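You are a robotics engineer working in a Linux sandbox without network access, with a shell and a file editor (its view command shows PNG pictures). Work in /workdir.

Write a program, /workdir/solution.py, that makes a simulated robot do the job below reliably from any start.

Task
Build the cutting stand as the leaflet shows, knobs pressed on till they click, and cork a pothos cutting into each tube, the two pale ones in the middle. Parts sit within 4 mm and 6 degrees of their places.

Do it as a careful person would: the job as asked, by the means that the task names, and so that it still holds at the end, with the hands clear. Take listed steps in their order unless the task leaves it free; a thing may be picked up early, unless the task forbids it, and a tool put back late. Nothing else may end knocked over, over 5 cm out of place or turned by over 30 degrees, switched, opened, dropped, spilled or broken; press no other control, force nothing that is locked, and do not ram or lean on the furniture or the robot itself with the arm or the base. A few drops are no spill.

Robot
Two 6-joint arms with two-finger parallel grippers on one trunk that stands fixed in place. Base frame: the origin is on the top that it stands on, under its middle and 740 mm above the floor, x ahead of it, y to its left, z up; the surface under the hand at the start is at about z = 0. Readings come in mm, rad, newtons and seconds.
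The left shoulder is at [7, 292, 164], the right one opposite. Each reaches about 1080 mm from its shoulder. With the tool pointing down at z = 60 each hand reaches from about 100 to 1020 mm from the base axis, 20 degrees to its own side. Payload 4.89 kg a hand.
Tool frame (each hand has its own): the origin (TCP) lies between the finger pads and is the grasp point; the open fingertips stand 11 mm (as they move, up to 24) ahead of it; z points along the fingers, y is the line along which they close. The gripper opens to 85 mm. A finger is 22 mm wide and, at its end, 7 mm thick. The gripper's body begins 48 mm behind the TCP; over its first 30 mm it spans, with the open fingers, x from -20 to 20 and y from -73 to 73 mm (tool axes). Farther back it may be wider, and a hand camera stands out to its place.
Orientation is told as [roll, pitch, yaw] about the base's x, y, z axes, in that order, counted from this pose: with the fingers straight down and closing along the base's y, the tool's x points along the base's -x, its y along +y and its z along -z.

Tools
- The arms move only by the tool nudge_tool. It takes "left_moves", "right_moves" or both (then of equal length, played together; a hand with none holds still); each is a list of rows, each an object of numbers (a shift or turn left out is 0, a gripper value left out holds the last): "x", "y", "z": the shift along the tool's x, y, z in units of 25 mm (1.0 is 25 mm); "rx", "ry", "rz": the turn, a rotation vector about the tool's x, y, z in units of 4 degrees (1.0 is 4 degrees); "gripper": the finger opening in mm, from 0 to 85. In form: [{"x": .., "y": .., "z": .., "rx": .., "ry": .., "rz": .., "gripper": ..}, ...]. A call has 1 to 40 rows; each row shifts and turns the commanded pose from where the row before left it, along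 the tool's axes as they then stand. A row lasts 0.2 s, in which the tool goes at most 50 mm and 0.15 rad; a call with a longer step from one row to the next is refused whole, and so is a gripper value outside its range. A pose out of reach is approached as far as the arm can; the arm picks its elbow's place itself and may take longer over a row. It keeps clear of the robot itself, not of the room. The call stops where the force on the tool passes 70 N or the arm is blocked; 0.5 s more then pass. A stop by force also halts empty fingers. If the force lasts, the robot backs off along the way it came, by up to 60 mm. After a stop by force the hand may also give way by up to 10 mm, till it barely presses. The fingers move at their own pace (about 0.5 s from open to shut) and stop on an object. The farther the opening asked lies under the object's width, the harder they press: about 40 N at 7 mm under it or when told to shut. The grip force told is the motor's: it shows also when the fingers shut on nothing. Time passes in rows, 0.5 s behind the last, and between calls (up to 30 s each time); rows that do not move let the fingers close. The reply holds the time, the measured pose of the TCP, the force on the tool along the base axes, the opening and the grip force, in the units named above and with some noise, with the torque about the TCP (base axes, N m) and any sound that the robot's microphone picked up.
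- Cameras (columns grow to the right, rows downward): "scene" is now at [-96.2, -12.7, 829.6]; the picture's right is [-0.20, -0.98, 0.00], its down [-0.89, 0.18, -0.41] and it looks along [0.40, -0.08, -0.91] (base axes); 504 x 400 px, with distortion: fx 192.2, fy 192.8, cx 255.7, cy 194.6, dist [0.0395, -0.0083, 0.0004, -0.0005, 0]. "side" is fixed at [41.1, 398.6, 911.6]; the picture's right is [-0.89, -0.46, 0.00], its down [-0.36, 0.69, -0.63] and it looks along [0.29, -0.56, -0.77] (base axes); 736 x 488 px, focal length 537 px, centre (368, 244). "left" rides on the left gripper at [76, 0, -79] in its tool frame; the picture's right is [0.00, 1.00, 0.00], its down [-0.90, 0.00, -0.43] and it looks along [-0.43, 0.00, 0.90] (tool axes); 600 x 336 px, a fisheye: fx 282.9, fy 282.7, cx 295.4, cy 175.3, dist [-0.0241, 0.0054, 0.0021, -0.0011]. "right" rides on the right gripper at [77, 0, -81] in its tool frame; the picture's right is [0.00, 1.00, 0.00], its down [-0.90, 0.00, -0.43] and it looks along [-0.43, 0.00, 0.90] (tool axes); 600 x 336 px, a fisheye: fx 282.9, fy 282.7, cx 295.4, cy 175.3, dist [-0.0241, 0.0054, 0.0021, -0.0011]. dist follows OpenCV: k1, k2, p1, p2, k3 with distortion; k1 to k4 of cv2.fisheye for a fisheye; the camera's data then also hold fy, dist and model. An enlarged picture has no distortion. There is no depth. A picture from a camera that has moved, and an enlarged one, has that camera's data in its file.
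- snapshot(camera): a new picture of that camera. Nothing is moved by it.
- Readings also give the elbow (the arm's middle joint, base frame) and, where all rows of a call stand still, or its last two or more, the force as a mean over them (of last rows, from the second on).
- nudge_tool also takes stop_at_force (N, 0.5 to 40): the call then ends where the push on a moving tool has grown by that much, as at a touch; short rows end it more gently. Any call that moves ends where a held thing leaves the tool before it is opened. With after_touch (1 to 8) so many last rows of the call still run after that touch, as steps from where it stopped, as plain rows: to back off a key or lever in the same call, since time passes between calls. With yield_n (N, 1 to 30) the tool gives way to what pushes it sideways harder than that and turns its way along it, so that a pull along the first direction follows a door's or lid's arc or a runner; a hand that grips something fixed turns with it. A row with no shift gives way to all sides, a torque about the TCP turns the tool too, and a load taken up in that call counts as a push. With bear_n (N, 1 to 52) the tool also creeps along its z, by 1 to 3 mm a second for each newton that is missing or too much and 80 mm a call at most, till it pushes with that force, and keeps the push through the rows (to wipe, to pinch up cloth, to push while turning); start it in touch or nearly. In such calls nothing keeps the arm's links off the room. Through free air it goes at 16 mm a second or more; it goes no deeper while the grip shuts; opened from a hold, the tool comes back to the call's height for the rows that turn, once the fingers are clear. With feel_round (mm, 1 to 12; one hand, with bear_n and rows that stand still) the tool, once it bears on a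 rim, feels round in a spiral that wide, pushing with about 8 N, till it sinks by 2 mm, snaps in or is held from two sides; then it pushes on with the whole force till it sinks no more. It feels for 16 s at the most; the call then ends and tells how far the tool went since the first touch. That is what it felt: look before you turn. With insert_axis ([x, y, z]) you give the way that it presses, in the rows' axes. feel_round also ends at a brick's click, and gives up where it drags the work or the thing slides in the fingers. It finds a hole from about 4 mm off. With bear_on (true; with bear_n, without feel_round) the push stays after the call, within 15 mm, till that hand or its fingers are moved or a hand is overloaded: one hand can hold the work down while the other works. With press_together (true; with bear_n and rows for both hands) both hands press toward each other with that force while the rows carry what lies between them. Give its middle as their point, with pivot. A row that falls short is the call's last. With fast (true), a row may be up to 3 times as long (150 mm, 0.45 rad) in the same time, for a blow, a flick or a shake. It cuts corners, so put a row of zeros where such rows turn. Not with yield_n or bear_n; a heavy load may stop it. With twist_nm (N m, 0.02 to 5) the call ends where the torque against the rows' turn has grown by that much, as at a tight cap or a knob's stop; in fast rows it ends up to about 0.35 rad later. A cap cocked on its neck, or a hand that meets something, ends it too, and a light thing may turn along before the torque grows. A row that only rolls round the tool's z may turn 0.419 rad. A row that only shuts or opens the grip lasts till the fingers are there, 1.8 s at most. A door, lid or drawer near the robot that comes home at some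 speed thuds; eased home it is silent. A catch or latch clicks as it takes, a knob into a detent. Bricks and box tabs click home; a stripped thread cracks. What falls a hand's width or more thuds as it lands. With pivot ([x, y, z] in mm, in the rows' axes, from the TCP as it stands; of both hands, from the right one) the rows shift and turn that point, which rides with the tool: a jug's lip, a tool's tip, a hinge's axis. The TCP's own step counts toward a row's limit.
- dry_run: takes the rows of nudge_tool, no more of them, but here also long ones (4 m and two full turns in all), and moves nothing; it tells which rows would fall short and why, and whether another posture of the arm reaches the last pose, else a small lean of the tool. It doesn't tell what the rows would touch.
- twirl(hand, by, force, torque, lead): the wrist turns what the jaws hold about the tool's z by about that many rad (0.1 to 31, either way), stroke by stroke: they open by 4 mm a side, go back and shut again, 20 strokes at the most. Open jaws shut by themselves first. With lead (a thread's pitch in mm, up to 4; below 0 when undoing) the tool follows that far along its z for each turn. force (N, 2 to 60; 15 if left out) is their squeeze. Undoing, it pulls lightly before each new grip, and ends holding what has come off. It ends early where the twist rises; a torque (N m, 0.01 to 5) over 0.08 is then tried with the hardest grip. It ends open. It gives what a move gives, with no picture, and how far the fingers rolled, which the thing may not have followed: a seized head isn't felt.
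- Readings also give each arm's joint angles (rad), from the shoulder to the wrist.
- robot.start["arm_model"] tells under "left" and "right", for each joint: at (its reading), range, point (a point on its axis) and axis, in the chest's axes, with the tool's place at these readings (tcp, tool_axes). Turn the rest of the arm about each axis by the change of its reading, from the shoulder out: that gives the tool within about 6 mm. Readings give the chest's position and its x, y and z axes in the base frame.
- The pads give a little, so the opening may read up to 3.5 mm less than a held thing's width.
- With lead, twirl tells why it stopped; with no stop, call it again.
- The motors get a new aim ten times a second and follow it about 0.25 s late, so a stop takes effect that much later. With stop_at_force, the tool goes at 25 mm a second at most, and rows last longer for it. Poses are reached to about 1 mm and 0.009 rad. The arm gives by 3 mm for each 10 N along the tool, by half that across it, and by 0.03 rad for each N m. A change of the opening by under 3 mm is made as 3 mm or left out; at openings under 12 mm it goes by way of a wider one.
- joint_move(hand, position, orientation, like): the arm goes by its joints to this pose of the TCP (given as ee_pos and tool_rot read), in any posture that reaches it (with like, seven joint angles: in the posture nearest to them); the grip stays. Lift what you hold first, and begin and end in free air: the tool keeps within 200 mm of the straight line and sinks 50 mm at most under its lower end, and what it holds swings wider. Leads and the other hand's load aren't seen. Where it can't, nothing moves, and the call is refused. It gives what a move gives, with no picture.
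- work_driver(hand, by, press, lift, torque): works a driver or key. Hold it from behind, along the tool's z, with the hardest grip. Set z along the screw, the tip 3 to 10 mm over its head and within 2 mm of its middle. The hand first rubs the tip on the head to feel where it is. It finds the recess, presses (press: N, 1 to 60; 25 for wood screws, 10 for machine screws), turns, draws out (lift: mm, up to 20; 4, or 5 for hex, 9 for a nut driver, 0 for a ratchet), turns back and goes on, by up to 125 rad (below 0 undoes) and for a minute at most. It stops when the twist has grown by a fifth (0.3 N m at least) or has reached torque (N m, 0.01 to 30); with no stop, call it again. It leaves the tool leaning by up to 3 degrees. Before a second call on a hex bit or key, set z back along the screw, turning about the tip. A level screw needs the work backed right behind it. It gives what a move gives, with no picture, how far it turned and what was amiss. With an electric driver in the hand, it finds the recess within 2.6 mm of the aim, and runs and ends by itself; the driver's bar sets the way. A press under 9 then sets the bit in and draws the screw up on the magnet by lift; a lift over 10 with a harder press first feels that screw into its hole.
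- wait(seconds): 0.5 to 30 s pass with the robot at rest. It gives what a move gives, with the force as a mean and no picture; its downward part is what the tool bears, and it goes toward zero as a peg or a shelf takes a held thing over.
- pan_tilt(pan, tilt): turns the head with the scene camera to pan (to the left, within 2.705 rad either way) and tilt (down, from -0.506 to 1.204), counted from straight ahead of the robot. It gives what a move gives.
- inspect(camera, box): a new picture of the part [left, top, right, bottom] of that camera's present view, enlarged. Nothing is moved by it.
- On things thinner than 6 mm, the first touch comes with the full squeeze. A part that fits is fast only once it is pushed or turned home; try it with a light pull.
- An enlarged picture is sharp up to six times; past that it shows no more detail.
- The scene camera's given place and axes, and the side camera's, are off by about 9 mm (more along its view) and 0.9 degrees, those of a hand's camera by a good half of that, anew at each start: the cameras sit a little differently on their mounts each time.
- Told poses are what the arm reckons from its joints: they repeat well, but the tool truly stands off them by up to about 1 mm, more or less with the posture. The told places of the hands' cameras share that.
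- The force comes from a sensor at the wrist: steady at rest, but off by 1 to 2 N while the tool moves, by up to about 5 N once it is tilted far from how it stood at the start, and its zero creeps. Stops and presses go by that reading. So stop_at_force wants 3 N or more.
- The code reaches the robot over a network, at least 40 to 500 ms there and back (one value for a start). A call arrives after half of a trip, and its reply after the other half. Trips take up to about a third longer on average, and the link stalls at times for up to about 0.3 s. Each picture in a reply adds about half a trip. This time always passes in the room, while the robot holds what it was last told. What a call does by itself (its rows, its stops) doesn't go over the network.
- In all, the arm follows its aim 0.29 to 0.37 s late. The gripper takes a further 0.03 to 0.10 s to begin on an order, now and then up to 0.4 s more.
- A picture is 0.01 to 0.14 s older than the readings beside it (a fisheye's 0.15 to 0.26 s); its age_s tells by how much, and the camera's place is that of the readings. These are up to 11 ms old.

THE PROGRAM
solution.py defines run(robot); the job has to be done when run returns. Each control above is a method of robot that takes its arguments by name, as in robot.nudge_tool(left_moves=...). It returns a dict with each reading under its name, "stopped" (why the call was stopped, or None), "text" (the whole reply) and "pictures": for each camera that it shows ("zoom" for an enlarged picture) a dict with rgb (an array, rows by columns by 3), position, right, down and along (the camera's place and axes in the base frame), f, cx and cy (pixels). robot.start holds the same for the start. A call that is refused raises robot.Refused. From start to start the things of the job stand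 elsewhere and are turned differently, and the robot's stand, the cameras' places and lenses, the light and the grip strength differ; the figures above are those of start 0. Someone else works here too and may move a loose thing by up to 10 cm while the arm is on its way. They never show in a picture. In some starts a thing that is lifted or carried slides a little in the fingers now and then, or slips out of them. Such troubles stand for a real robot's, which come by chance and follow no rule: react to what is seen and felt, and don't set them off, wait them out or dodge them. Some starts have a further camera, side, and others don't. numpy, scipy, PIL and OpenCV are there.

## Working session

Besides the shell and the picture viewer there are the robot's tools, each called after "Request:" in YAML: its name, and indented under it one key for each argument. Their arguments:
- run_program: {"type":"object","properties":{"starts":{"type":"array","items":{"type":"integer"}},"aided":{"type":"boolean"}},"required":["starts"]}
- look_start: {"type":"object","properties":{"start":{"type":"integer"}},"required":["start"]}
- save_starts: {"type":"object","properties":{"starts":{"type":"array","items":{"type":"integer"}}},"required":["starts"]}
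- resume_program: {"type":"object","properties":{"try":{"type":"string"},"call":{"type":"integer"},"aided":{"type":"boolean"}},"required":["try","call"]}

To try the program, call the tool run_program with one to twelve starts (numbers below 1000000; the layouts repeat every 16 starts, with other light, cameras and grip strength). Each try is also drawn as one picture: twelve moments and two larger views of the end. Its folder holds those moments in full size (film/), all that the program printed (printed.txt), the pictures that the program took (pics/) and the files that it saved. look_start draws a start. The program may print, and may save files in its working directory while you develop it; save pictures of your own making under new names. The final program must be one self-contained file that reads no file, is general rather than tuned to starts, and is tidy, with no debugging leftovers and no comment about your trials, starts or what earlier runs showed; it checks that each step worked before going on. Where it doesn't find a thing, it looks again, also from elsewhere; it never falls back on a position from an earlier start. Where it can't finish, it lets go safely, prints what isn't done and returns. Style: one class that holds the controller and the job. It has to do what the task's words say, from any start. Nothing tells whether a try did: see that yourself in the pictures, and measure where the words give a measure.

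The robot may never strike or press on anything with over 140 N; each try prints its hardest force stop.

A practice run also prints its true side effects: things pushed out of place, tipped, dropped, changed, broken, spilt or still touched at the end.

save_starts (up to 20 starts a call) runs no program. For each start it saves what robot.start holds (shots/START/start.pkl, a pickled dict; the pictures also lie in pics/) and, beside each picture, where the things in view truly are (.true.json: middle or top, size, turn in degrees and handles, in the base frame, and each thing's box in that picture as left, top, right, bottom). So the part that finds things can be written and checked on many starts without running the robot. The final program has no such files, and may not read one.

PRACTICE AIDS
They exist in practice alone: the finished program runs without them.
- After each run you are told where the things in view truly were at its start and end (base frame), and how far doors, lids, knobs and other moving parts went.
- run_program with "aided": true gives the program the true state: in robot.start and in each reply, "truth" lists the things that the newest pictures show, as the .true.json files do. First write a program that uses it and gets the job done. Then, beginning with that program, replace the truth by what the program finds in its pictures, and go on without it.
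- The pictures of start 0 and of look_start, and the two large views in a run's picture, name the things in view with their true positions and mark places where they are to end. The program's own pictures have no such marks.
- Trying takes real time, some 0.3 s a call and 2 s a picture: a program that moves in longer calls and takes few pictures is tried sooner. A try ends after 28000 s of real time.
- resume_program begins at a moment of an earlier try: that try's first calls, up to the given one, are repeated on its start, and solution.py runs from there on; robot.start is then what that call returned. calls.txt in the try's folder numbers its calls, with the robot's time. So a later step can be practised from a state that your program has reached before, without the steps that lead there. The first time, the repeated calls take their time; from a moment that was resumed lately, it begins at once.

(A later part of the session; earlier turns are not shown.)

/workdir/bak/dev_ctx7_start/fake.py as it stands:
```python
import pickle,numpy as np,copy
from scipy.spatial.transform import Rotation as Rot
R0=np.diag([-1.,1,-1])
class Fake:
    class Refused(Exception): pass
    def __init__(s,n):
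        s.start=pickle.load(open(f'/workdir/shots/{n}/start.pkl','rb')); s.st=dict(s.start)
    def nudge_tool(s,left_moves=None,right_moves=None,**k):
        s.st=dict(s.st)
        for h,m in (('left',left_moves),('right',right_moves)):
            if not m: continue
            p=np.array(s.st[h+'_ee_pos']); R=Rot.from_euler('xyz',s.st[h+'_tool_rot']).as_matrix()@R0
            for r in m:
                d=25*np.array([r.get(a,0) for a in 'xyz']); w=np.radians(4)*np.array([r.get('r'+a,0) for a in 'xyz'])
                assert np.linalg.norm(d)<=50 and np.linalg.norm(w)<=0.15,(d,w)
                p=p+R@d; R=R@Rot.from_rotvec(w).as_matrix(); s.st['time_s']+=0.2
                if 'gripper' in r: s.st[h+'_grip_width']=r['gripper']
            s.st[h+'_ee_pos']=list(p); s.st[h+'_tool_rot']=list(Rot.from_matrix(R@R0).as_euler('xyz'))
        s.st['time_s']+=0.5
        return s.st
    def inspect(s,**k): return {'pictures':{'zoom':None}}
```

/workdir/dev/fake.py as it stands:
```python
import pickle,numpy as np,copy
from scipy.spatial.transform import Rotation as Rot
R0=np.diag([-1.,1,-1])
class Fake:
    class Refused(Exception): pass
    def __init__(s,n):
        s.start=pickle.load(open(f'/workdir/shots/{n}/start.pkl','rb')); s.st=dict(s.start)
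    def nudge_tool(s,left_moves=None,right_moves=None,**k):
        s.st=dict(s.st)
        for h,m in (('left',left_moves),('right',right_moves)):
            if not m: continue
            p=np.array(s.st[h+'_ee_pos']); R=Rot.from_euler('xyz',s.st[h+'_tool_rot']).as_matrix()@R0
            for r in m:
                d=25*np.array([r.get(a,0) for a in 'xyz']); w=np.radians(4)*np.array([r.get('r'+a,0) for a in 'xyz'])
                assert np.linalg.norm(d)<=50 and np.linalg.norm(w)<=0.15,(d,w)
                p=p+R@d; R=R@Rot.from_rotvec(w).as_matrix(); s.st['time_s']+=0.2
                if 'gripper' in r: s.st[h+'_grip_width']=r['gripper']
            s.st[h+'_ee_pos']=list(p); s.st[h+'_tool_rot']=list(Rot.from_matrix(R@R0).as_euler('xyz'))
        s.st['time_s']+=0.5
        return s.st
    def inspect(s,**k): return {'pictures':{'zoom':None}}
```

```bash
cd /workdir; cat dev/p3_parts.py
```

```text
# ---------------------------------------------------------------- the parts

def stencil(solids, z, bores=()):
    """Points (x, y, z, weight) that count for the solids' plan, and against a band round it and the bores in it."""
    low = np.vstack(solids).min(0)[:2] - 12
    size = np.ceil(np.vstack(solids).max(0)[:2] + 12 - low).astype(int)
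    plan = np.zeros(size[::-1], np.uint8)
    for solid in solids:
        cv2.fillConvexPoly(plan, cv2.convexHull(np.round(solid[:, :2] - low).astype(np.int32)), 1)
    for x, diameter in bores:
        cv2.circle(plan, tuple(np.round((x, 0) - low).astype(int)), int(diameter / 2), 0, -1)
    inside = np.exp(-ndimage.distance_transform_edt(plan) / 15) * plan
    outside = (ndimage.distance_transform_edt(1 - plan) < 10) * (1 - plan)
    weight = (inside / inside.sum() - outside / outside.sum())
    rows, columns = np.nonzero(weight)
    return np.column_stack([columns + low[0], rows + low[1], z + 0 * rows, weight[rows, columns]])


def board(colour, length, width, heights, bores, slots=()):
    """A level board with holes in a row. Its x runs along it; z = 0 is the top that it stands on."""
    solids, top = [brick((-length / 2, length / 2), (-width / 2, width / 2), heights)], heights[1]
    edges = [oblong(0, 0, length, width, top)] + [bore(x, 0, diameter, top) for x, diameter in bores]
    edges += [oblong(x, 0, 12.4, 26.4, top, hole=True) for x in slots]
    return SimpleNamespace(tint=colour, solids=solids, edges=np.vstack(edges),
                           rests=[SimpleNamespace(pose=np.eye(4), period=180, probe=stencil(solids, top, bores))])


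def loose(colour, solids, rests):
    """A small part, with the ways it can lie: (turn, height of its origin, degrees after which it looks the same)."""
    ways = []
    for axes, height, period in rests:
        T = pose(height * Z, axes)
        lying = [carry(T, solid) for solid in solids]
        ways.append(SimpleNamespace(pose=T, period=period, probe=stencil(lying, 0.7 * np.vstack(lying)[:, 2].max())))
    return SimpleNamespace(tint=colour, solids=solids, rests=ways)


def boxes(shape, T):
    """The shape's solids as obstacles."""
    blocks = []
    for solid in shape.solids:
        half = np.ptp(solid, axis=0) / 2
        rounding = 0.7 * half.min() * (len(solid) > 8)
        blocks.append(block(T @ pose(solid.min(0) + half), half - rounding, rounding))
    return blocks


SOCKETS = (-99.0, -33.0, 33.0, 99.0)
POSTS = (-155.0, 155.0)
RACK_HOLES = (-84.0, -28.0, 28.0, 84.0)
HOLDER_HOLES = (-108.0, -36.0, 36.0, 108.0)

PLINTH = board("walnut", 360, 90, (0, 28), [(x, 26.3) for x in SOCKETS], POSTS)
RAIL = board("walnut", 350, 46, (0, 15), [(x, 26.8) for x in SOCKETS] + [(x, 11.1) for x in POSTS])
RACK = loose("pine", [brick((-115, 115), (-35, 35), (0, 42))], [(np.eye(3), 0, 180)])
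HOLDER = loose("pine", [brick((-150, 150), (-25, 25), (92, 102)), brick((-150, 150), (-35, 35), (0, 8)),
                        brick((-150, -138), (-25, 25), (8, 92)), brick((138, 150), (-25, 25), (8, 92))],
               [(np.eye(3), 0, 180)])

# An upright's origin is the middle of the shoulder round its tenon; z runs to the pin.
UPRIGHT = loose("beech", [brick((-9, 9), (-18, 18), (0, 85)), brick((-5.8, 5.8), (-12.8, 12.8), (-16, 0)),
                          lathe((85, 5), (107, 5), (111, 3.5))],
                [(turn(Y, 90), 9, 360), (turn(X, 90), 18, 360)])
# A knob's origin is the mouth of its bore.
KNOB = loose("brass", [lathe((0, 10), (14, 11.4), (23, 10))], [(np.eye(3), 0, 1)])
TUBE = SimpleNamespace(tint="glaze", solids=[lathe((0, 6.5), (2, 10.5), (7, 12.5), (145, 12.5))])
SQUARE_END = SimpleNamespace(solids=[lathe((0, 12.5), (145, 12.5))])
# A cutting's origin is the underside of its cork's head; z runs to the leaves.
CORK = SimpleNamespace(tint="cork", solids=[lathe((0, 13.5), (15.5, 13.5)), lathe((0, 9.2), (-7.5, 9.2), (-13.5, 7.5))])
HEAD = SimpleNamespace(tint="cork", solids=CORK.solids[:1])

# The leaflet leans back on its stand. Its origin is the middle of the sheet's foot; x runs level to the back.
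LEAFLET_SLOPE = np.array([np.sin(np.radians(30)), 0, np.cos(np.radians(30))])
LEAFLET = SimpleNamespace(tint="paper", rests=[SimpleNamespace(pose=np.eye(4), period=360, probe=np.array(
    [(x, y, 0, np.sign(x) / 280) for x in (-8, -4, 4, 8) for y in range(-207, 210, 6)]
    + [(*(z / LEAFLET_SLOPE[2] * LEAFLET_SLOPE + x * X + s * (210 - y) * Y), np.sign(y) / 60)
       for z in (20, 50, 80) for x in range(-6, 7, 3) for s in (-1, 1) for y in (-8, 5)]))])


def leaflet_blocks(T):
    sheet = pose(153 * LEAFLET_SLOPE - 3 * X, axes_along(LEAFLET_SLOPE))
    return [block(T @ sheet, (1, 210, 153), 4), block(T @ pose((170, 0, 132)), (20, 60, 132)), block(T @ pose(95 * X), (95, 210, 4))]


def other_kit_blocks(T):
    """A second leaflet, and the parts of its kit, which lie before it and to its left."""
    return leaflet_blocks(T) + [block(T @ pose((-175, 150, 0)), (160, 330, 22)), block(T @ pose((-150, 300, 0)), (150, 200, 130))]


def grasp_set(width, rolls, tilt, point, past, cost, far_camera=0.0, spares=(11, 4.5)):
    """Ways to take a part across this width, each from all the rolls about the part's z.

    The tool leans by tilt from the part's -z and its fingertips end so far past the point. Having the camera on
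    the part's upper side costs far_camera, and opening the fingers by little costs something too.
    """
    toward, ways = turn(Y, -tilt) @ -Z, []
    for side, spare in itertools.product((1, -1), spares):
        G = pose(point + (past - fingertip(width)) * toward, np.column_stack([np.cross(side * Y, toward), side * Y, toward]))
        ways.append(SimpleNamespace(poses=np.stack([flat_pose(0, 0, 0, roll) @ G for roll in rolls]), width=width,
                                    opening=width + 2 * spare, cost=cost + far_camera * (side < 0) + 0.3 * (spare < 8)))
    return ways


def round_grasps(width, top):
    """Ways to take the last 18 mm of a round part."""
    options = ((0, 13, 0), (20, 9.5, 0.2), (40, 7.5, 0.5), (60, 7, 0.8), (75, 8, 0.9), (90, 9.5, 1))
    return [way for tilt, past, cost in options for way in grasp_set(width, ALL_ROUND, tilt, (top - 5) * Z, past, cost, 0.2)]


def pushes(opening):
    """The way in which nearly shut fingers come down behind the origin, to push it along x; each pose has its cost."""
    slants, poses, costs = [(0, 0), *itertools.product((20, 38, 55), range(0, 360, 90))], [], []
    for (lean, heading), yaw, back, under in itertools.product(slants, range(0, 360, 90), (16, 22, 29, 38, 52), (8.5, 3)):
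        T = pose(-back * X, turn(Z, heading) @ turn(Y, lean) @ turn(Z, yaw) @ FINGERS_DOWN) @ pose(-fingertip(opening) * Z)
        poses.append(shifted(T, -(under + lowest(T[None], pad_balls(opening))) * Z))
        costs.append(back / 50 + 0.3 * (under < 5))
    return SimpleNamespace(poses=np.stack(poses), cost=np.array(costs), width=opening, opening=opening)


def filling(solids):
    """Balls that fill the solids."""
    balls = []
    for solid in solids:
        low, high = solid.min(0), solid.max(0)
        radius = (high - low).min() / 2
        rows = [np.linspace(a + radius, b - radius, int(np.ceil((b - a) / radius / 2 - 0.01))) for a, b in zip(low, high)]
        balls += [(*centre, radius) for centre in itertools.product(*rows)]
    return np.array(balls)


def cutting_blocks(T):
    """Cork, plug, stem, stalks and leaves; a cutting that lies has its widest leaves spread level."""
    rods = ((6, 9.5, 13.5), (-6, -4, 9.2), (-86, -13, 2.5), (16, 40, 5), (60, 73, 23 + 9 * ramp(T[2, 2], 0.3, 0.6)))
    return [rod(carry(T, a * Z), carry(T, b * Z), radius) for a, b, radius in rods]


def kind(shape, count=1, grasps=(), rolls=(0, 180), entry=0, closing=(), balls=None, rests=None):
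    """A sort of thing: how many there are, how it is taken, and by which turns about its z it looks the same.

    entry is how deep it goes into its seat; the fingers close on it in steps, so far under its width.
    """
    return SimpleNamespace(shape=shape, count=count, grasps=grasps, entry=entry, closing=closing,
                           rolls=np.stack([flat_pose(0, 0, 0, roll) for roll in rolls]),
                           rests=rests or [rest.pose for rest in shape.rests],
                           balls=filling(shape.solids) if balls is None else np.array(balls, float))


ALL_ROUND = range(0, 360, 15)
UPRIGHT_GRASPS = [
    way for tilt, cost in ((50, 0.2), (60, 0), (72, 0), (90, 0.1)) for height, extra in ((52, 0), (66, 0.1))
    for width, rolls, half in ((36, (0, 180), 9), (18, (90, 270), 14))
    for way in grasp_set(width, rolls, tilt, height * Z, half - 2.5 - 11 * np.cos(np.radians(tilt)), cost + extra, 0.6)]
RAIL_GRASPS = [
    way for tilt in (0, 15, 30) for x in (0, -16, 16, -66, 66)
    for way in grasp_set(46, (0, 180), tilt, (x, 0, 2.5 + 11 * np.sin(np.radians(tilt))), 0, tilt / 60 + abs(x) / 80)]
HOLDER_GRASPS = [
    way for tilt in (0, 25) for x in (0, -72, 72, -132, 132)
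    for way in grasp_set(50, (0, 180), tilt, (x, 0, 90 + 11 * np.sin(np.radians(tilt))), 0, tilt / 60 + abs(x) / 200)]
CUTTING_GRASPS = [
    way for tilt, cost in ((55, 0.5), (62, 0.1), (68, 0), (78, 0), (90, 0.1), (105, 0.6), (120, 0.7), (135, 0.8), (150, 0.9))
    for past, shallow in ((10.5, 0), (8, 0.1), (4.5, 0.8))
    for way in grasp_set(27, ALL_ROUND, tilt, 8 * Z, past, cost + shallow, 0.5)]
# Where a cork's head rests on a board, the fingers take it higher up.
CUTTING_GRASPS += [way for tilt, height, past, cost in ((90, 12.7, 9, 0.5), (80, 14, 8, 0.7), (68, 14.5, 6.5, 0.9))
                   for way in grasp_set(27, ALL_ROUND, tilt, height * Z, past, cost, 0.3)]
PUSHES = pushes(3)
COLUMN = np.array([(0, 0, 0, 22), (0, 0, 45, 40), (0, 0, 90, 65), (0, 0, 170, 60)], float)  # a hand from above, at any turn
CUTTING_BALLS = [(0, 0, 7.5, 13.5), (0, 0, -6, 9), (0, 0, 26, 6), (0, 0, 48, 16), (0, 0, 68, 23),
                 *((0, 0, z, 2.5) for z in range(-86, -15, 7))]

KINDS = {
    "plinth": kind(PLINTH), "rack": kind(RACK),
    "holder": kind(HOLDER, 1, HOLDER_GRASPS, closing=[5], balls=[
        (x, y, z, 5) for x in range(-145, 146, 29) for y, z in ((-30, 5), (30, 5), (-20, 97), (20, 97))]
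        + [(x, y, z, 5) for x in (-145, 145) for y in (-20, 0, 20) for z in (5, 30, 60)]),
    "upright": kind(UPRIGHT, 2, UPRIGHT_GRASPS, entry=16, closing=[8]),
    "rail": kind(RAIL, 1, RAIL_GRASPS, entry=26, closing=[8]),
    "knob": kind(KNOB, 2, round_grasps(24, 24) + grasp_set(24, ALL_ROUND, 135, 7 * Z, 5, 1.5), ALL_ROUND,
                 entry=11, closing=[8], rests=[np.eye(4), pose(12 * Z, turn(Y, 90))]),
    "tube": kind(TUBE, 4, round_grasps(25, 145), ALL_ROUND, entry=118, closing=[5], rests=[pose(12.5 * Z, turn(Y, 90))]),
    # A cork is soft: the fingers stop at the first step at which they feel it.
    "cutting": kind(CORK, 4, CUTTING_GRASPS, ALL_ROUND, entry=88, closing=[-6, -3, 0.2, 3.5], balls=CUTTING_BALLS,
                    rests=[pose(17 * Z, turn(Y, 83)), pose(48 * Z, turn(Y, 112))]),
}

# The leaflet's steps: the sort of part, its seat on the plinth and, of a cutting, its shade.
STEPS = ([("upright", pose((x, 0, 28)), None) for x in POSTS[::-1]] + [("rail", pose(113 * Z), None)]
         + [("knob", pose((x, 0, 128)), None) for x in POSTS] + [("tube", pose((x, 0, 10)), None) for x in SOCKETS]
         + [("cutting", pose((x, 0, 155)), shade) for x, shade in zip(SOCKETS[::-1], ("dark", "pale", "pale", "dark"))])
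```

```bash
cd /workdir; cat /tmp/simall.txt; cat dev/hold.py; grep -n "^def " dev/p2_vision.py dev/p1_geom.py; sed -n '/^def veil/,/^def tint/p' dev/p2_vision.py | head -60
```

```text
6 170s aside 3 rake 0 shove 0 noway 0 notbrought 0 noput 0 | 
0 186s aside 4 rake 1 shove 1 noway 0 notbrought 0 noput 0 | 
1 201s aside 5 rake 1 shove 4 noway 0 notbrought 0 noput 0 | 
15 344s aside 18 rake 13 shove 2 noway 0 notbrought 0 noput 0 | dark cutting, -99; 
3 183s aside 4 rake 1 shove 0 noway 0 notbrought 0 noput 0 | 
12 125s aside 1 rake 0 shove 2 noway 0 notbrought 0 noput 0 | 
exec(open('/workdir/dev/off.py').read())
import re
def cases(runs=('027','031_start0','031_start2')):
    for run in runs:
        R=replies(run); job=ck(run,'s9'); job.blocks={k:v for k,v in job.blocks.items() if not k.startswith('cutting')}; first=None
        for l in open(glob.glob(f'/workdir/runs/{run}*/log.txt')[0]):
            m=re.match(r'  HOLD(0?) cutting \d+ (\d+) (.*)',l)
            if not m: continue
            n=int(m[2]); held=np.vstack([np.reshape(eval(m[3]),(3,4)),[0,0,0,1]])
            if m[1]: first,n0=held,n; continue
            hand=[e for e in R if e[0]==n][0][2]['camera']; own=reshoot(job,R,n); tool=job.tool(hand)
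            ns=[e[0] for e in R if e[1]=='inspect' and n<e[0]<n+8 and e[2]['camera']!=hand][:2]
            if len(ns)<2: continue
            yield SimpleNamespace(run=run,n=n,n0=n0,R=R,job=job,hand=hand,tool=tool,held=first,views=[own]+[reshoot(job,R,k) for k in ns])
dev/p2_vision.py:13:def told_camera(picture):
dev/p2_vision.py:18:def colour_cast(rgb):
dev/p2_vision.py:30:def make_view(picture, eye, hidden=()):
dev/p2_vision.py:46:def camera(view):
dev/p2_vision.py:50:def project(view, points):
dev/p2_vision.py:57:def sample(image, uv):
dev/p2_vision.py:66:def veil(view, blocks):
dev/p2_vision.py:74:def sighted(view, points, colour="green"):
dev/p2_vision.py:81:def ramp(value, low, high):
dev/p2_vision.py:85:def glass_maps(view):
dev/p2_vision.py:95:def tint(view, name):
dev/p2_vision.py:118:def tint_at(views, name, points):
dev/p2_vision.py:129:def brick(x, y, z):
dev/p2_vision.py:134:def lathe(*profile, sides=32):
dev/p2_vision.py:140:def oblong(x, y, length, width, z, hole=False):
dev/p2_vision.py:149:def bore(x, y, diameter, z):
dev/p2_vision.py:156:def outline(shape, T, view, spacing=4.0):
dev/p2_vision.py:180:def face_edges(shape, T, view):
dev/p2_vision.py:190:def edge_marks(shape, T, view, reach):
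dev/p2_vision.py:226:def stem_marks(T, view, reach):
dev/p2_vision.py:245:def glass_ridge(T, view, heights, reach):
dev/p2_vision.py:261:def tube_marks(T, view, reach):
dev/p2_vision.py:272:def mark_errors(marks, T):
dev/p2_vision.py:283:def twisted(T, twist):
dev/p2_vision.py:287:def trust(error, weight):
dev/p2_vision.py:298:def twist_between(A, B):
dev/p2_vision.py:302:def fit(shape, T, views, freedom, reaches=(8, 4, 2), line=None, firmness=0.0, anchor=None):
dev/p2_vision.py:326:def calibrate(eye, views, things, reaches=(10, 6, 4, 2.5, 2)):
dev/p1_geom.py:20:def unit(v):
dev/p1_geom.py:24:def turn(axis, degrees):
dev/p1_geom.py:28:def pose(place=(0, 0, 0), axes=None):
dev/p1_geom.py:36:def flat_pose(x, y, z, degrees):
dev/p1_geom.py:40:def yaw_of(T):
dev/p1_geom.py:44:def carry(T, points):
dev/p1_geom.py:49:def shifted(T, by):
dev/p1_geom.py:55:def axes_along(z, x_hint=X):
dev/p1_geom.py:63:def level_ways(T, step):
dev/p1_geom.py:68:def angle_between(a, b):
dev/p1_geom.py:72:def apart(A, B):
dev/p1_geom.py:78:def between(A, B, shares):
dev/p1_geom.py:88:def track(T, shifts):
dev/p1_geom.py:94:def pushed(T, point, pivot, shift):
dev/p1_geom.py:101:def in_rows(poses):
dev/p1_geom.py:107:def row_between(A, B):
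dev/p1_geom.py:116:def other(hand):
dev/p1_geom.py:120:def nearer_hand(place):
dev/p1_geom.py:124:def make_arm(hand, start):
dev/p1_geom.py:137:def joints_for(arm, T):
dev/p1_geom.py:162:def arm_at(arm, Q):
dev/p1_geom.py:179:def arm_rods(arm, joints):
dev/p1_geom.py:191:def arm_balls(rods):
dev/p1_geom.py:197:def keel_balls(arm, joints):
dev/p1_geom.py:204:def fingertip(opening):
dev/p1_geom.py:209:def pad_balls(opening):
dev/p1_geom.py:219:def hand_balls(opening):
dev/p1_geom.py:234:def placed_balls(T, balls):
dev/p1_geom.py:238:def lowest(T, balls):
dev/p1_geom.py:242:def block(T, half, rounding=0.0):
dev/p1_geom.py:247:def rod(a, b, radius):
dev/p1_geom.py:252:def ball_blocks(T, balls, spare):
dev/p1_geom.py:256:def gap(centres, radii, blocks):
dev/p1_geom.py:273:def hits(origin, rays, blocks):
dev/p1_geom.py:284:def rod_gap(centres, radii, a, b, radius):
dev/p1_geom.py:291:def trunk_blocks(arms):
dev/p1_geom.py:300:def wall_blocks(back, right):
dev/p1_geom.py:304:def joint_span(a, b):
dev/p1_geom.py:309:def connect(first, last, free_part, waypoint, tries):
def veil(view, blocks):
    """Notes how far the view reaches at each pixel before one of these blocks hides what lies behind."""
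    rows, columns = np.mgrid[:view.seen.shape[0]:3, :view.seen.shape[1]:3]
    C = camera(view)
    rays = np.dstack([(np.dstack([columns, rows]) - view.centre) / view.f, 1 + 0 * rows]) @ C[:3, :3].T
    view.depth = cv2.erode(hits(C[:3, 3], rays, blocks), np.ones((2, 2), np.uint8))


def sighted(view, points, colour="green"):
    """The pixels of these points, and which of them the view shows; leaves hide what has another colour."""
    uv, depth = project(view, points)
    seen = (sample(view.seen, uv) > 0) & (depth > 20) & (depth < sample(view.depth, uv / 3) + 4)
    return uv, seen if colour in ("green", "stem", "cork") else seen & (sample(tint(view, "stem"), uv) < 0.6)


def ramp(value, low, high):
    return np.clip((value - low) / (high - low), 0, 1)


def glass_maps(view):
    """Glass makes what lies behind it a little greener: a map of where that shows, and one that steps up at its edges."""
    r, g, b = np.moveaxis(cv2.GaussianBlur(view.rgb, (0, 0), 1.2), 2, 0)
    green, yellow = (g - r) / (g + 10), (g - b) / (g + 10)
    green -= np.median(np.append(green[(np.hypot(green, yellow) < 0.04) & (view.seen > 0)], 0))
    on_grey = ramp(green, 0.015, 0.035) * ramp(-green, -0.14, -0.1) * ramp(-np.abs(yellow - 0.02), -0.1, -0.06)
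    on_wood = ramp(-green, 0.04, 0.06) * ramp(green, -0.17, -0.12)
    return {"glass": np.float32(on_grey + 0.4 * on_wood), "glaze": np.float32(0.6 * np.arcsinh(np.minimum(green, 0.07) / 0.04))}


def tint(view, name):
```

```bash
cd /workdir; cat dev/off.py; cat dev/ed.py; cat dev/lg.sh; cat dev/hist.py; cat dev/build.sh; cat dev/script.py; cat dev/script_chaos.py
```

```text
# offline preamble: loads the built program
import sys; sys.path.insert(0,'/workdir/dev')
exec(compile(open('/workdir/solution.py').read(),'/workdir/solution.py','exec'))
from mont import mont
from data import *
LOG=sys.stdout
def show(view,gamma=0.7): return (255*(np.clip(view.rgb[...,::-1],0,255)/255.)**gamma*(0.6+0.4*view.seen[...,None])).astype('u1').copy()
def dots(im,uv,col,sc=1):
    for u in np.round((uv+0.5)*sc-0.5).astype(int):
        if 0<=u[0]<im.shape[1] and 0<=u[1]<im.shape[0]: im[u[1],u[0]]=col
def replies(run):
    out=[]; f=open(glob.glob(f'/workdir/runs/{run}*/replies.pkl')[0],'rb')
    try:
        while 1: out.append(pickle.load(f))
    except EOFError: return out
def ck(run,tag): return restore(glob.glob(f'/workdir/runs/{run}*/ck_{tag}.pkl')[0],lambda n:SimpleNamespace(n=n))
def reshoot(job,R,n,without=()):
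    i=[k for k,e in enumerate(R) if e[0]==n][0]; _,name,k,rep=R[i]
    j=max(q for q in range(i) if R[q][1]=='nudge_tool'); job.state=R[j][3]; job.aim={h:job.tool(h) for h in HANDS}
    job.robot=SimpleNamespace(inspect=lambda **kw:rep,n=n); return job.shoot(k['camera'],without)
def shots(R,a,b): return [n for n,name,k,r in R if name=='inspect' and a<=n<=b]
def tr(R,n,word): return [(t['centre'],t['yaw'],t['tilt']) for e in R if e[0]==n for t in e[3].get('truth',[]) if word in t['name']]
def draw(im,v,shape,T,col=(0,255,0)):
    dots(im,project(v,outline(shape,T,v,3)[0])[0],col); return im
def pic(R,n,size=450):
    r=[e for e in R if e[0]==n][0][3]; im=r['pictures']['zoom']['rgb'][...,::-1].copy()
    im=(255*(im/255.)**0.7).astype('u1'); cv2.putText(im,str(n),(10,30),0,1,(0,0,255),2); return cv2.resize(im,(size,size),interpolation=cv2.INTER_AREA)
def grid(ims,cols=4,out='/workdir/v/a.png'):
    ims=list(ims)
    while len(ims)%cols: ims.append(ims[0]*0)
    cv2.imwrite(out,np.vstack([np.hstack(ims[i:i+cols]) for i in range(0,len(ims),cols)]))
class End(Exception): pass
class Replay:
    """feeds recorded replies after call n; raises End after call `until`"""
    class Refused(Exception): pass
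    def __init__(s,R,n,until=1e9): s.R={e[0]:e for e in R}; s.n=n; s.until=until
    def __getattr__(s,name):
        def call(**k):
            if s.n+1>s.until or s.n+1 not in s.R: raise End(name,k)
            s.n+=1; e=s.R[s.n]
            if e[1]!=name or set(e[2])!=set(k): raise End('differs',s.n,name,e[1])
            return e[3]
        return call
def replay(run,tag,until=1e9):
    R=replies(run); job=ck(run,tag); job.robot=Replay(R,job.robot.n,until); return job,R
def sub(f,*pairs):
    f='/workdir/dev/'+f; s=open(f).read()
    for a,b in pairs:
        assert a in s,(f,a)
        s=s.replace(a,b)
    open(f,'w').write(s)
def between(f,a,b,new):
    f='/workdir/dev/'+f; s=open(f).read(); i=s.index(a); j=s.index(b,i) if b else len(s)
    open(f,'w').write(s[:i]+new+s[j:])
#!/bin/bash
# short log of a run: lg.sh NNN [from-pattern]
f=$(ls /workdir/runs/$1*/log.txt)
if [ -n "$2" ]; then sed -n "/$2/,\$p" $f; else cat $f; fi | grep -v -e HOLD -e CHECKPOINT -e '^DONE' | grep -v -E '^   #[0-9]+ . [0-9]+ \{[^}]*\} \[[^]]*\] F \[[^]]*\] w [0-9.]+ [0-9.]+ *$' | sed -e 's/stopped in row/row/; s/the commanded pose is now the measured one//' | cut -c1-${W:-210}
# usage: hist.py RUN word  -> changes of true poses of things whose name has the word
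import sys,glob,pickle,numpy as np
f=open(glob.glob(f'/workdir/runs/{sys.argv[1]}*/replies.pkl')[0],'rb'); seen=[]
lo=int(sys.argv[3]) if len(sys.argv)>3 else 0; hi=int(sys.argv[4]) if len(sys.argv)>4 else 1e9
try:
    while 1:
        n,name,k,r=pickle.load(f)
        for t in r.get('truth',[]):
            if sys.argv[2] in t['name']:
                v=np.array([*t['centre'],t['tilt']])
                if not any(a==t['name'] and np.abs(b-v).max()<2.5 for a,b in seen):
                    seen.append((t['name'],v))
                    if lo<=n<=hi: print(n,t['name'],[int(x) for x in t['centre']],'yaw',int(t['yaw']),'tilt',t['tilt'])
except EOFError: pass
#!/bin/bash
cd /workdir/dev; cat p[1-7]_*.py > lib.py
if [ "$1" = final ]; then cat lib.py p8_run.py > ../solution.py; else cat lib.py p9_dev.py > ../solution.py; fi
python3 -c "compile(open('/workdir/solution.py').read(),'s','exec')"
CuttingStand(Rec(robot,0)).work()
job=restore('/workdir/runs/029_start5/ck_s0.pkl',lambda n:Rec(robot,n))
chaos(job,dict(upright=[None,0.9],rail=[0.3],knob=[0.5,None,0.8],tube=[0.5,None,0.8,None,0.3],cutting=[None,0.7]))
go_on(job,1)
```

```bash
cd /workdir; for r in runs/027* runs/031* runs/030* runs/026*; do echo $r; awk '/reach cutting/{p=1;print;next} p&&/^   #/{print} /HOLD0|grasp failed/{p=0}' $r/log.txt | sed -e 's/{[^}]*}//' | cut -c1-130 | awk '/reach/{printf "\n%s %s %s %s %s: ",$3,$4,$8,$9,$10; next} {for(i=1;i<=NF;i++) if($i=="w") printf "%s/%s ",$(i+1),$(i+2)}'; echo; done
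```

```text
runs/027_start4

13 right tilt 135 (113.1: 36.3/0.0 33.5/0.0 30.4/0.0 26.5/0.3 24.6/2.5 
12 left tilt 78 (151.2: 48.8/0.0 32.8/0.0 30.0/0.2 26.9/0.0 24.2/2.8 
12 left tilt 68 (189.0: 49.1/0.1 33.1/0.1 30.4/0.1 27.3/0.0 24.6/2.2 
13 right tilt 78 (437.7: 49.1/0.0 33.1/0.1 30.4/0.1 27.3/0.1 25.0/3.4 
11 right tilt 78 (621.7: 48.8/0.1 32.8/0.0 30.0/0.1 26.9/0.0 24.2/1.1 
14 right tilt 110 (355.3: 49.1/0.1 33.1/0.1 30.4/0.1 27.3/0.1 24.6/2.7 
14 right tilt 55 (103.7: 49.1/0.0 33.1/0.0 30.4/0.0 27.3/0.0 24.6/2.7 
runs/031_start0

13 left tilt 100 (468.3: 14.1/0.0 14.1/0.1 14.1/0.0 
13 right tilt 110 (440.7: 49.2/0.0 33.3/0.1 30.0/0.0 25.2/0.9 
12 right tilt 68 (363.5: 49.2/0.0 33.3/0.1 30.3/0.1 27.3/0.0 24.3/3.8 
14 right tilt 110 (441.9: 49.2/0.1 33.3/0.1 30.3/0.1 27.3/0.1 24.3/2.0 
14 left tilt 78 (179.7: 49.2/0.1 33.3/0.0 30.3/0.0 27.3/0.1 24.3/1.9 
14 left tilt 62 (159.8: 49.2/0.1 33.3/0.0 30.3/0.1 27.3/0.0 24.0/1.3 
14 right tilt 62 (159.5: 49.2/0.1 33.3/0.0 30.3/0.0 27.3/0.0 24.0/2.4 
runs/031_start1

15 right tilt 110 (569.5: 48.8/0.1 32.8/0.1 30.1/0.0 26.9/0.0 24.3/2.3 
runs/031_start2

15 right tilt 90 (192.9: 49.1/0.0 33.1/0.0 30.0/0.1 27.3/0.1 24.6/3.0 
15 left tilt 68 (130.6: 49.1/0.1 33.1/0.1 30.4/0.1 26.5/0.5 24.6/2.4 
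15 right tilt 68 (209.5: 48.8/0.0 32.8/0.1 30.0/0.0 26.9/0.3 23.8/0.2 24.6/1.2 
14 right tilt 78 (154.7: 49.1/0.1 33.1/0.1 30.0/0.1 27.3/0.1 24.2/2.9 
13 right tilt 55 (513.5: 49.1/0.0 33.1/0.1 30.4/0.0 27.3/0.0 25.0/2.7 
12 right tilt 62 (551.7: 49.1/0.0 33.1/0.1 30.0/0.0 27.3/0.0 24.2/2.0 
13 right tilt 62 (210.7: 49.1/0.1 33.1/0.1 30.4/0.1 27.3/0.0 24.6/2.6 
runs/030_start5

13 right tilt 90 (179.3: 49.1/0.0 33.1/0.1 30.4/0.0 27.3/0.1 24.2/1.6 
runs/026_start4

13 right tilt 135 (110.1: 49.1/0.0 33.1/0.1 30.0/0.1 27.3/0.0 24.2/2.4 
```

```bash
cd /workdir; cat dev/sl.sh; cat dev/sim.py; N=70 dev/sl.sh 15 | cut -c1-170
```

```text
#!/bin/bash
for s in "$@"; do echo "== $s"; grep -E 'ASIDE|RAKE|SHOVE|reach|set down|STEP|no way|brought|FORGET|no put' /tmp/sim$s.txt | sed -E 's/\|yaw [-0-9.]+//; s/score //; s/ +/ /g; s/cutting /c/' | cut -c1-110 | grep -v -E 'tube|knob|STEP (2|3|4|5|6|7|8)$|rail' | head -${N:-34}; done
# kinematic simulation of the whole job with perfect perception: python3 dev/sim.py LAYOUT... ; exec it with NOMAIN=1 for world()
exec(open('/workdir/dev/off.py').read())
from fake import Fake
WORLDS=pickle.load(open('/workdir/dev/worlds.pkl','rb'))
class KFake(Fake):
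    n=0
    def nudge_tool(s,**k):
        st=Fake.nudge_tool(s,**k); st['stopped']=None; st['text']=''; s.n+=1
        if 'stop_at_force' in k and s.touch: st['stopped']=None
        return st
    touch=False
class Sim(CuttingStand):
    grab=None
    def shoot(s,*a,**k): return None
    def in_place(s,*a): return True
    def follow(s,*a): pass
    def track_stand(s,*a): return True
    def see_hold(s,*a): return 0
    def hold_agrees(s,*a): return True
    def seated(s,*a): return True
    def check_cuttings(s,steps): return [x for x in steps if not s.fitted(*x[:2])]
    def take_stock(s): pass
    def search(s,sort,enough,looks=0): return enough()
    def examine(s,hand,thing): s.examined=thing; return True
    def reach_for(s,thing,plan): s.grab=plan.way.width; return CuttingStand.reach_for(s,thing,plan)
    def squeezes(s,hand): return s.width(hand)<s.grab-1
    def grip(s,hand,opening):
        CuttingStand.grip(s,hand,max(opening,s.grab-2))
    def let_down(s,hand,thing,put):
        s.park(other(hand)); s.slide(hand,put); return True
def world(s,cls=None):
    job=(cls or Sim)(KFake(s)); w=WORLDS[s]; job.blocks.update(w['blocks']); job.blocks['unseen']=[]
    for sort,T,shade in w['things']:
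        t=job.add(sort,T,shade) if sort not in ('holder','rack','plinth') or not setattr(job,sort,job.add(sort,T)) and False else None
    return job
def checkpoint(*a): pass
def listing(*a): pass
if 'NOMAIN' not in globals():
    import io,contextlib
    for s in map(int,sys.argv[1:]):
        t0=time.time(); LOG=open(f'/tmp/sim{s}.txt','w'); job=world(s); out=io.StringIO()
        with contextlib.redirect_stdout(out): job.work()
        L=open(f'/tmp/sim{s}.txt').read()
        print(s,'%.0fs'%(time.time()-t0),'aside',L.count('ASIDE'),'rake',L.count('RAKE'),'shove',L.count('SHOVE'),'noway',L.count('no way'),'notbrought',L.count('not brought'),'noput',L.count('no put'),'|',out.getvalue().replace('Not done: the ','').replace(" mm from the plinth's middle.\n",'; ')[:150],flush=True)
== 15
ASIDE c13 1.28
 reach c13 right w 27 49 tilt 105 (77.1 -196.1 28.8|z -0.35 0.02 -0.94) 1.28 [ 0. 0. 60.]
 set down c13 (480.0 -470.0 17.0|z 0.99 0.00 0.12)
ASIDE c15 0.53
 reach c15 right w 27 49 tilt 68 (176.2 -187.1 31.7|z 0.32 -0.15 -0.93) 0.53 [ 0. 0. 60.]
 set down c15 (120.0 -140.0 17.0|z 0.00 0.99 0.12)
STEP 0
ASIDE upright 8 1.58
 reach upright 8 right w 36 58 tilt 72 (474.9 75.7 28.0|z 0.02 -0.31 -0.95) 1.58 [ 0. 0. 60.]
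 set down upright 8 (120.0 160.0 9.0|z -0.00 -1.00 0.00)
 reach upright 8 left w 36 58 tilt 72 (120.0 101.8 28.0|z 0.00 0.31 -0.95) 3.11 [ 0. 0. 60.]
STEP 1
ASIDE upright 9 1.19
 reach upright 9 right w 36 45.0 tilt 72 (443.6 -187.2 28.0|z -0.00 0.31 -0.95) 1.19 [ 0. 0. 60.]
 set down upright 9 (120.0 160.0 9.0|z -0.00 -1.00 0.00)
 reach upright 9 right w 36 58 tilt 60 (120.0 97.0 28.1|z 0.00 0.50 -0.87) 2.9 [ 0. 0. 60.]
STEP 9
 reach c15 right w 27 49 tilt 62 (120.0 -127.3 30.4|z 0.00 -0.36 -0.93) 3.86 [ 0. 0. 60.]
STEP 10
 reach c13 right w 27 49 tilt 68 (491.4 -470.0 30.9|z -0.26 -0.00 -0.97) 3.8 [ 0. 0. 60.]
STEP 11
ASIDE c14 None
RAKE c14 -3.96 [-22. 7. 0.] [ -0. -16. -22.]
 reach c14 left w 3 3 tilt 104 (515.4 -258.5 41.3|z -0.11 -0.32 -0.94) -3.96 [-22. 7. 0.]
ASIDE c14 -1.8
SHOVE 22 1.94 [ -0. -65. 0.]
 reach holder 0 right w 50 72 tilt 0 (282.0 -321.0 111.1|z 0.00 0.00 -1.00) 1.94 [ -0. -65. 0.]
 reach c14 right w 27 36.0 tilt 78 (472.0 -284.6 35.3|z 0.01 0.11 -0.99) 2.17 [ 0. 0. 60.]
STEP 12
ASIDE c12 None
RAKE c12 None None None
ASIDE c12 None
RAKE c12 None None None
ASIDE c12 None
RAKE c12 None None None
ASIDE c12 None
RAKE c12 None None None
ASIDE c12 None
RAKE c12 None None None
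ASIDE c12 None
RAKE c12 None None None
ASIDE c12 None
RAKE c12 None None None
ASIDE c12 None
RAKE c12 None None None
ASIDE c12 None
RAKE c12 None None None
ASIDE c12 None
RAKE c12 None None None
ASIDE c12 None
RAKE c12 None None None
ASIDE c12 None
RAKE c12 None None None
SHOVE 3 2.12 [ 0. 65. -0.]
 reach holder 0 right w 50 72 tilt 0 (354.0 -386.0 111.1|z 0.00 0.00 -1.00) 2.12 [ 0. 65. -0.]
```

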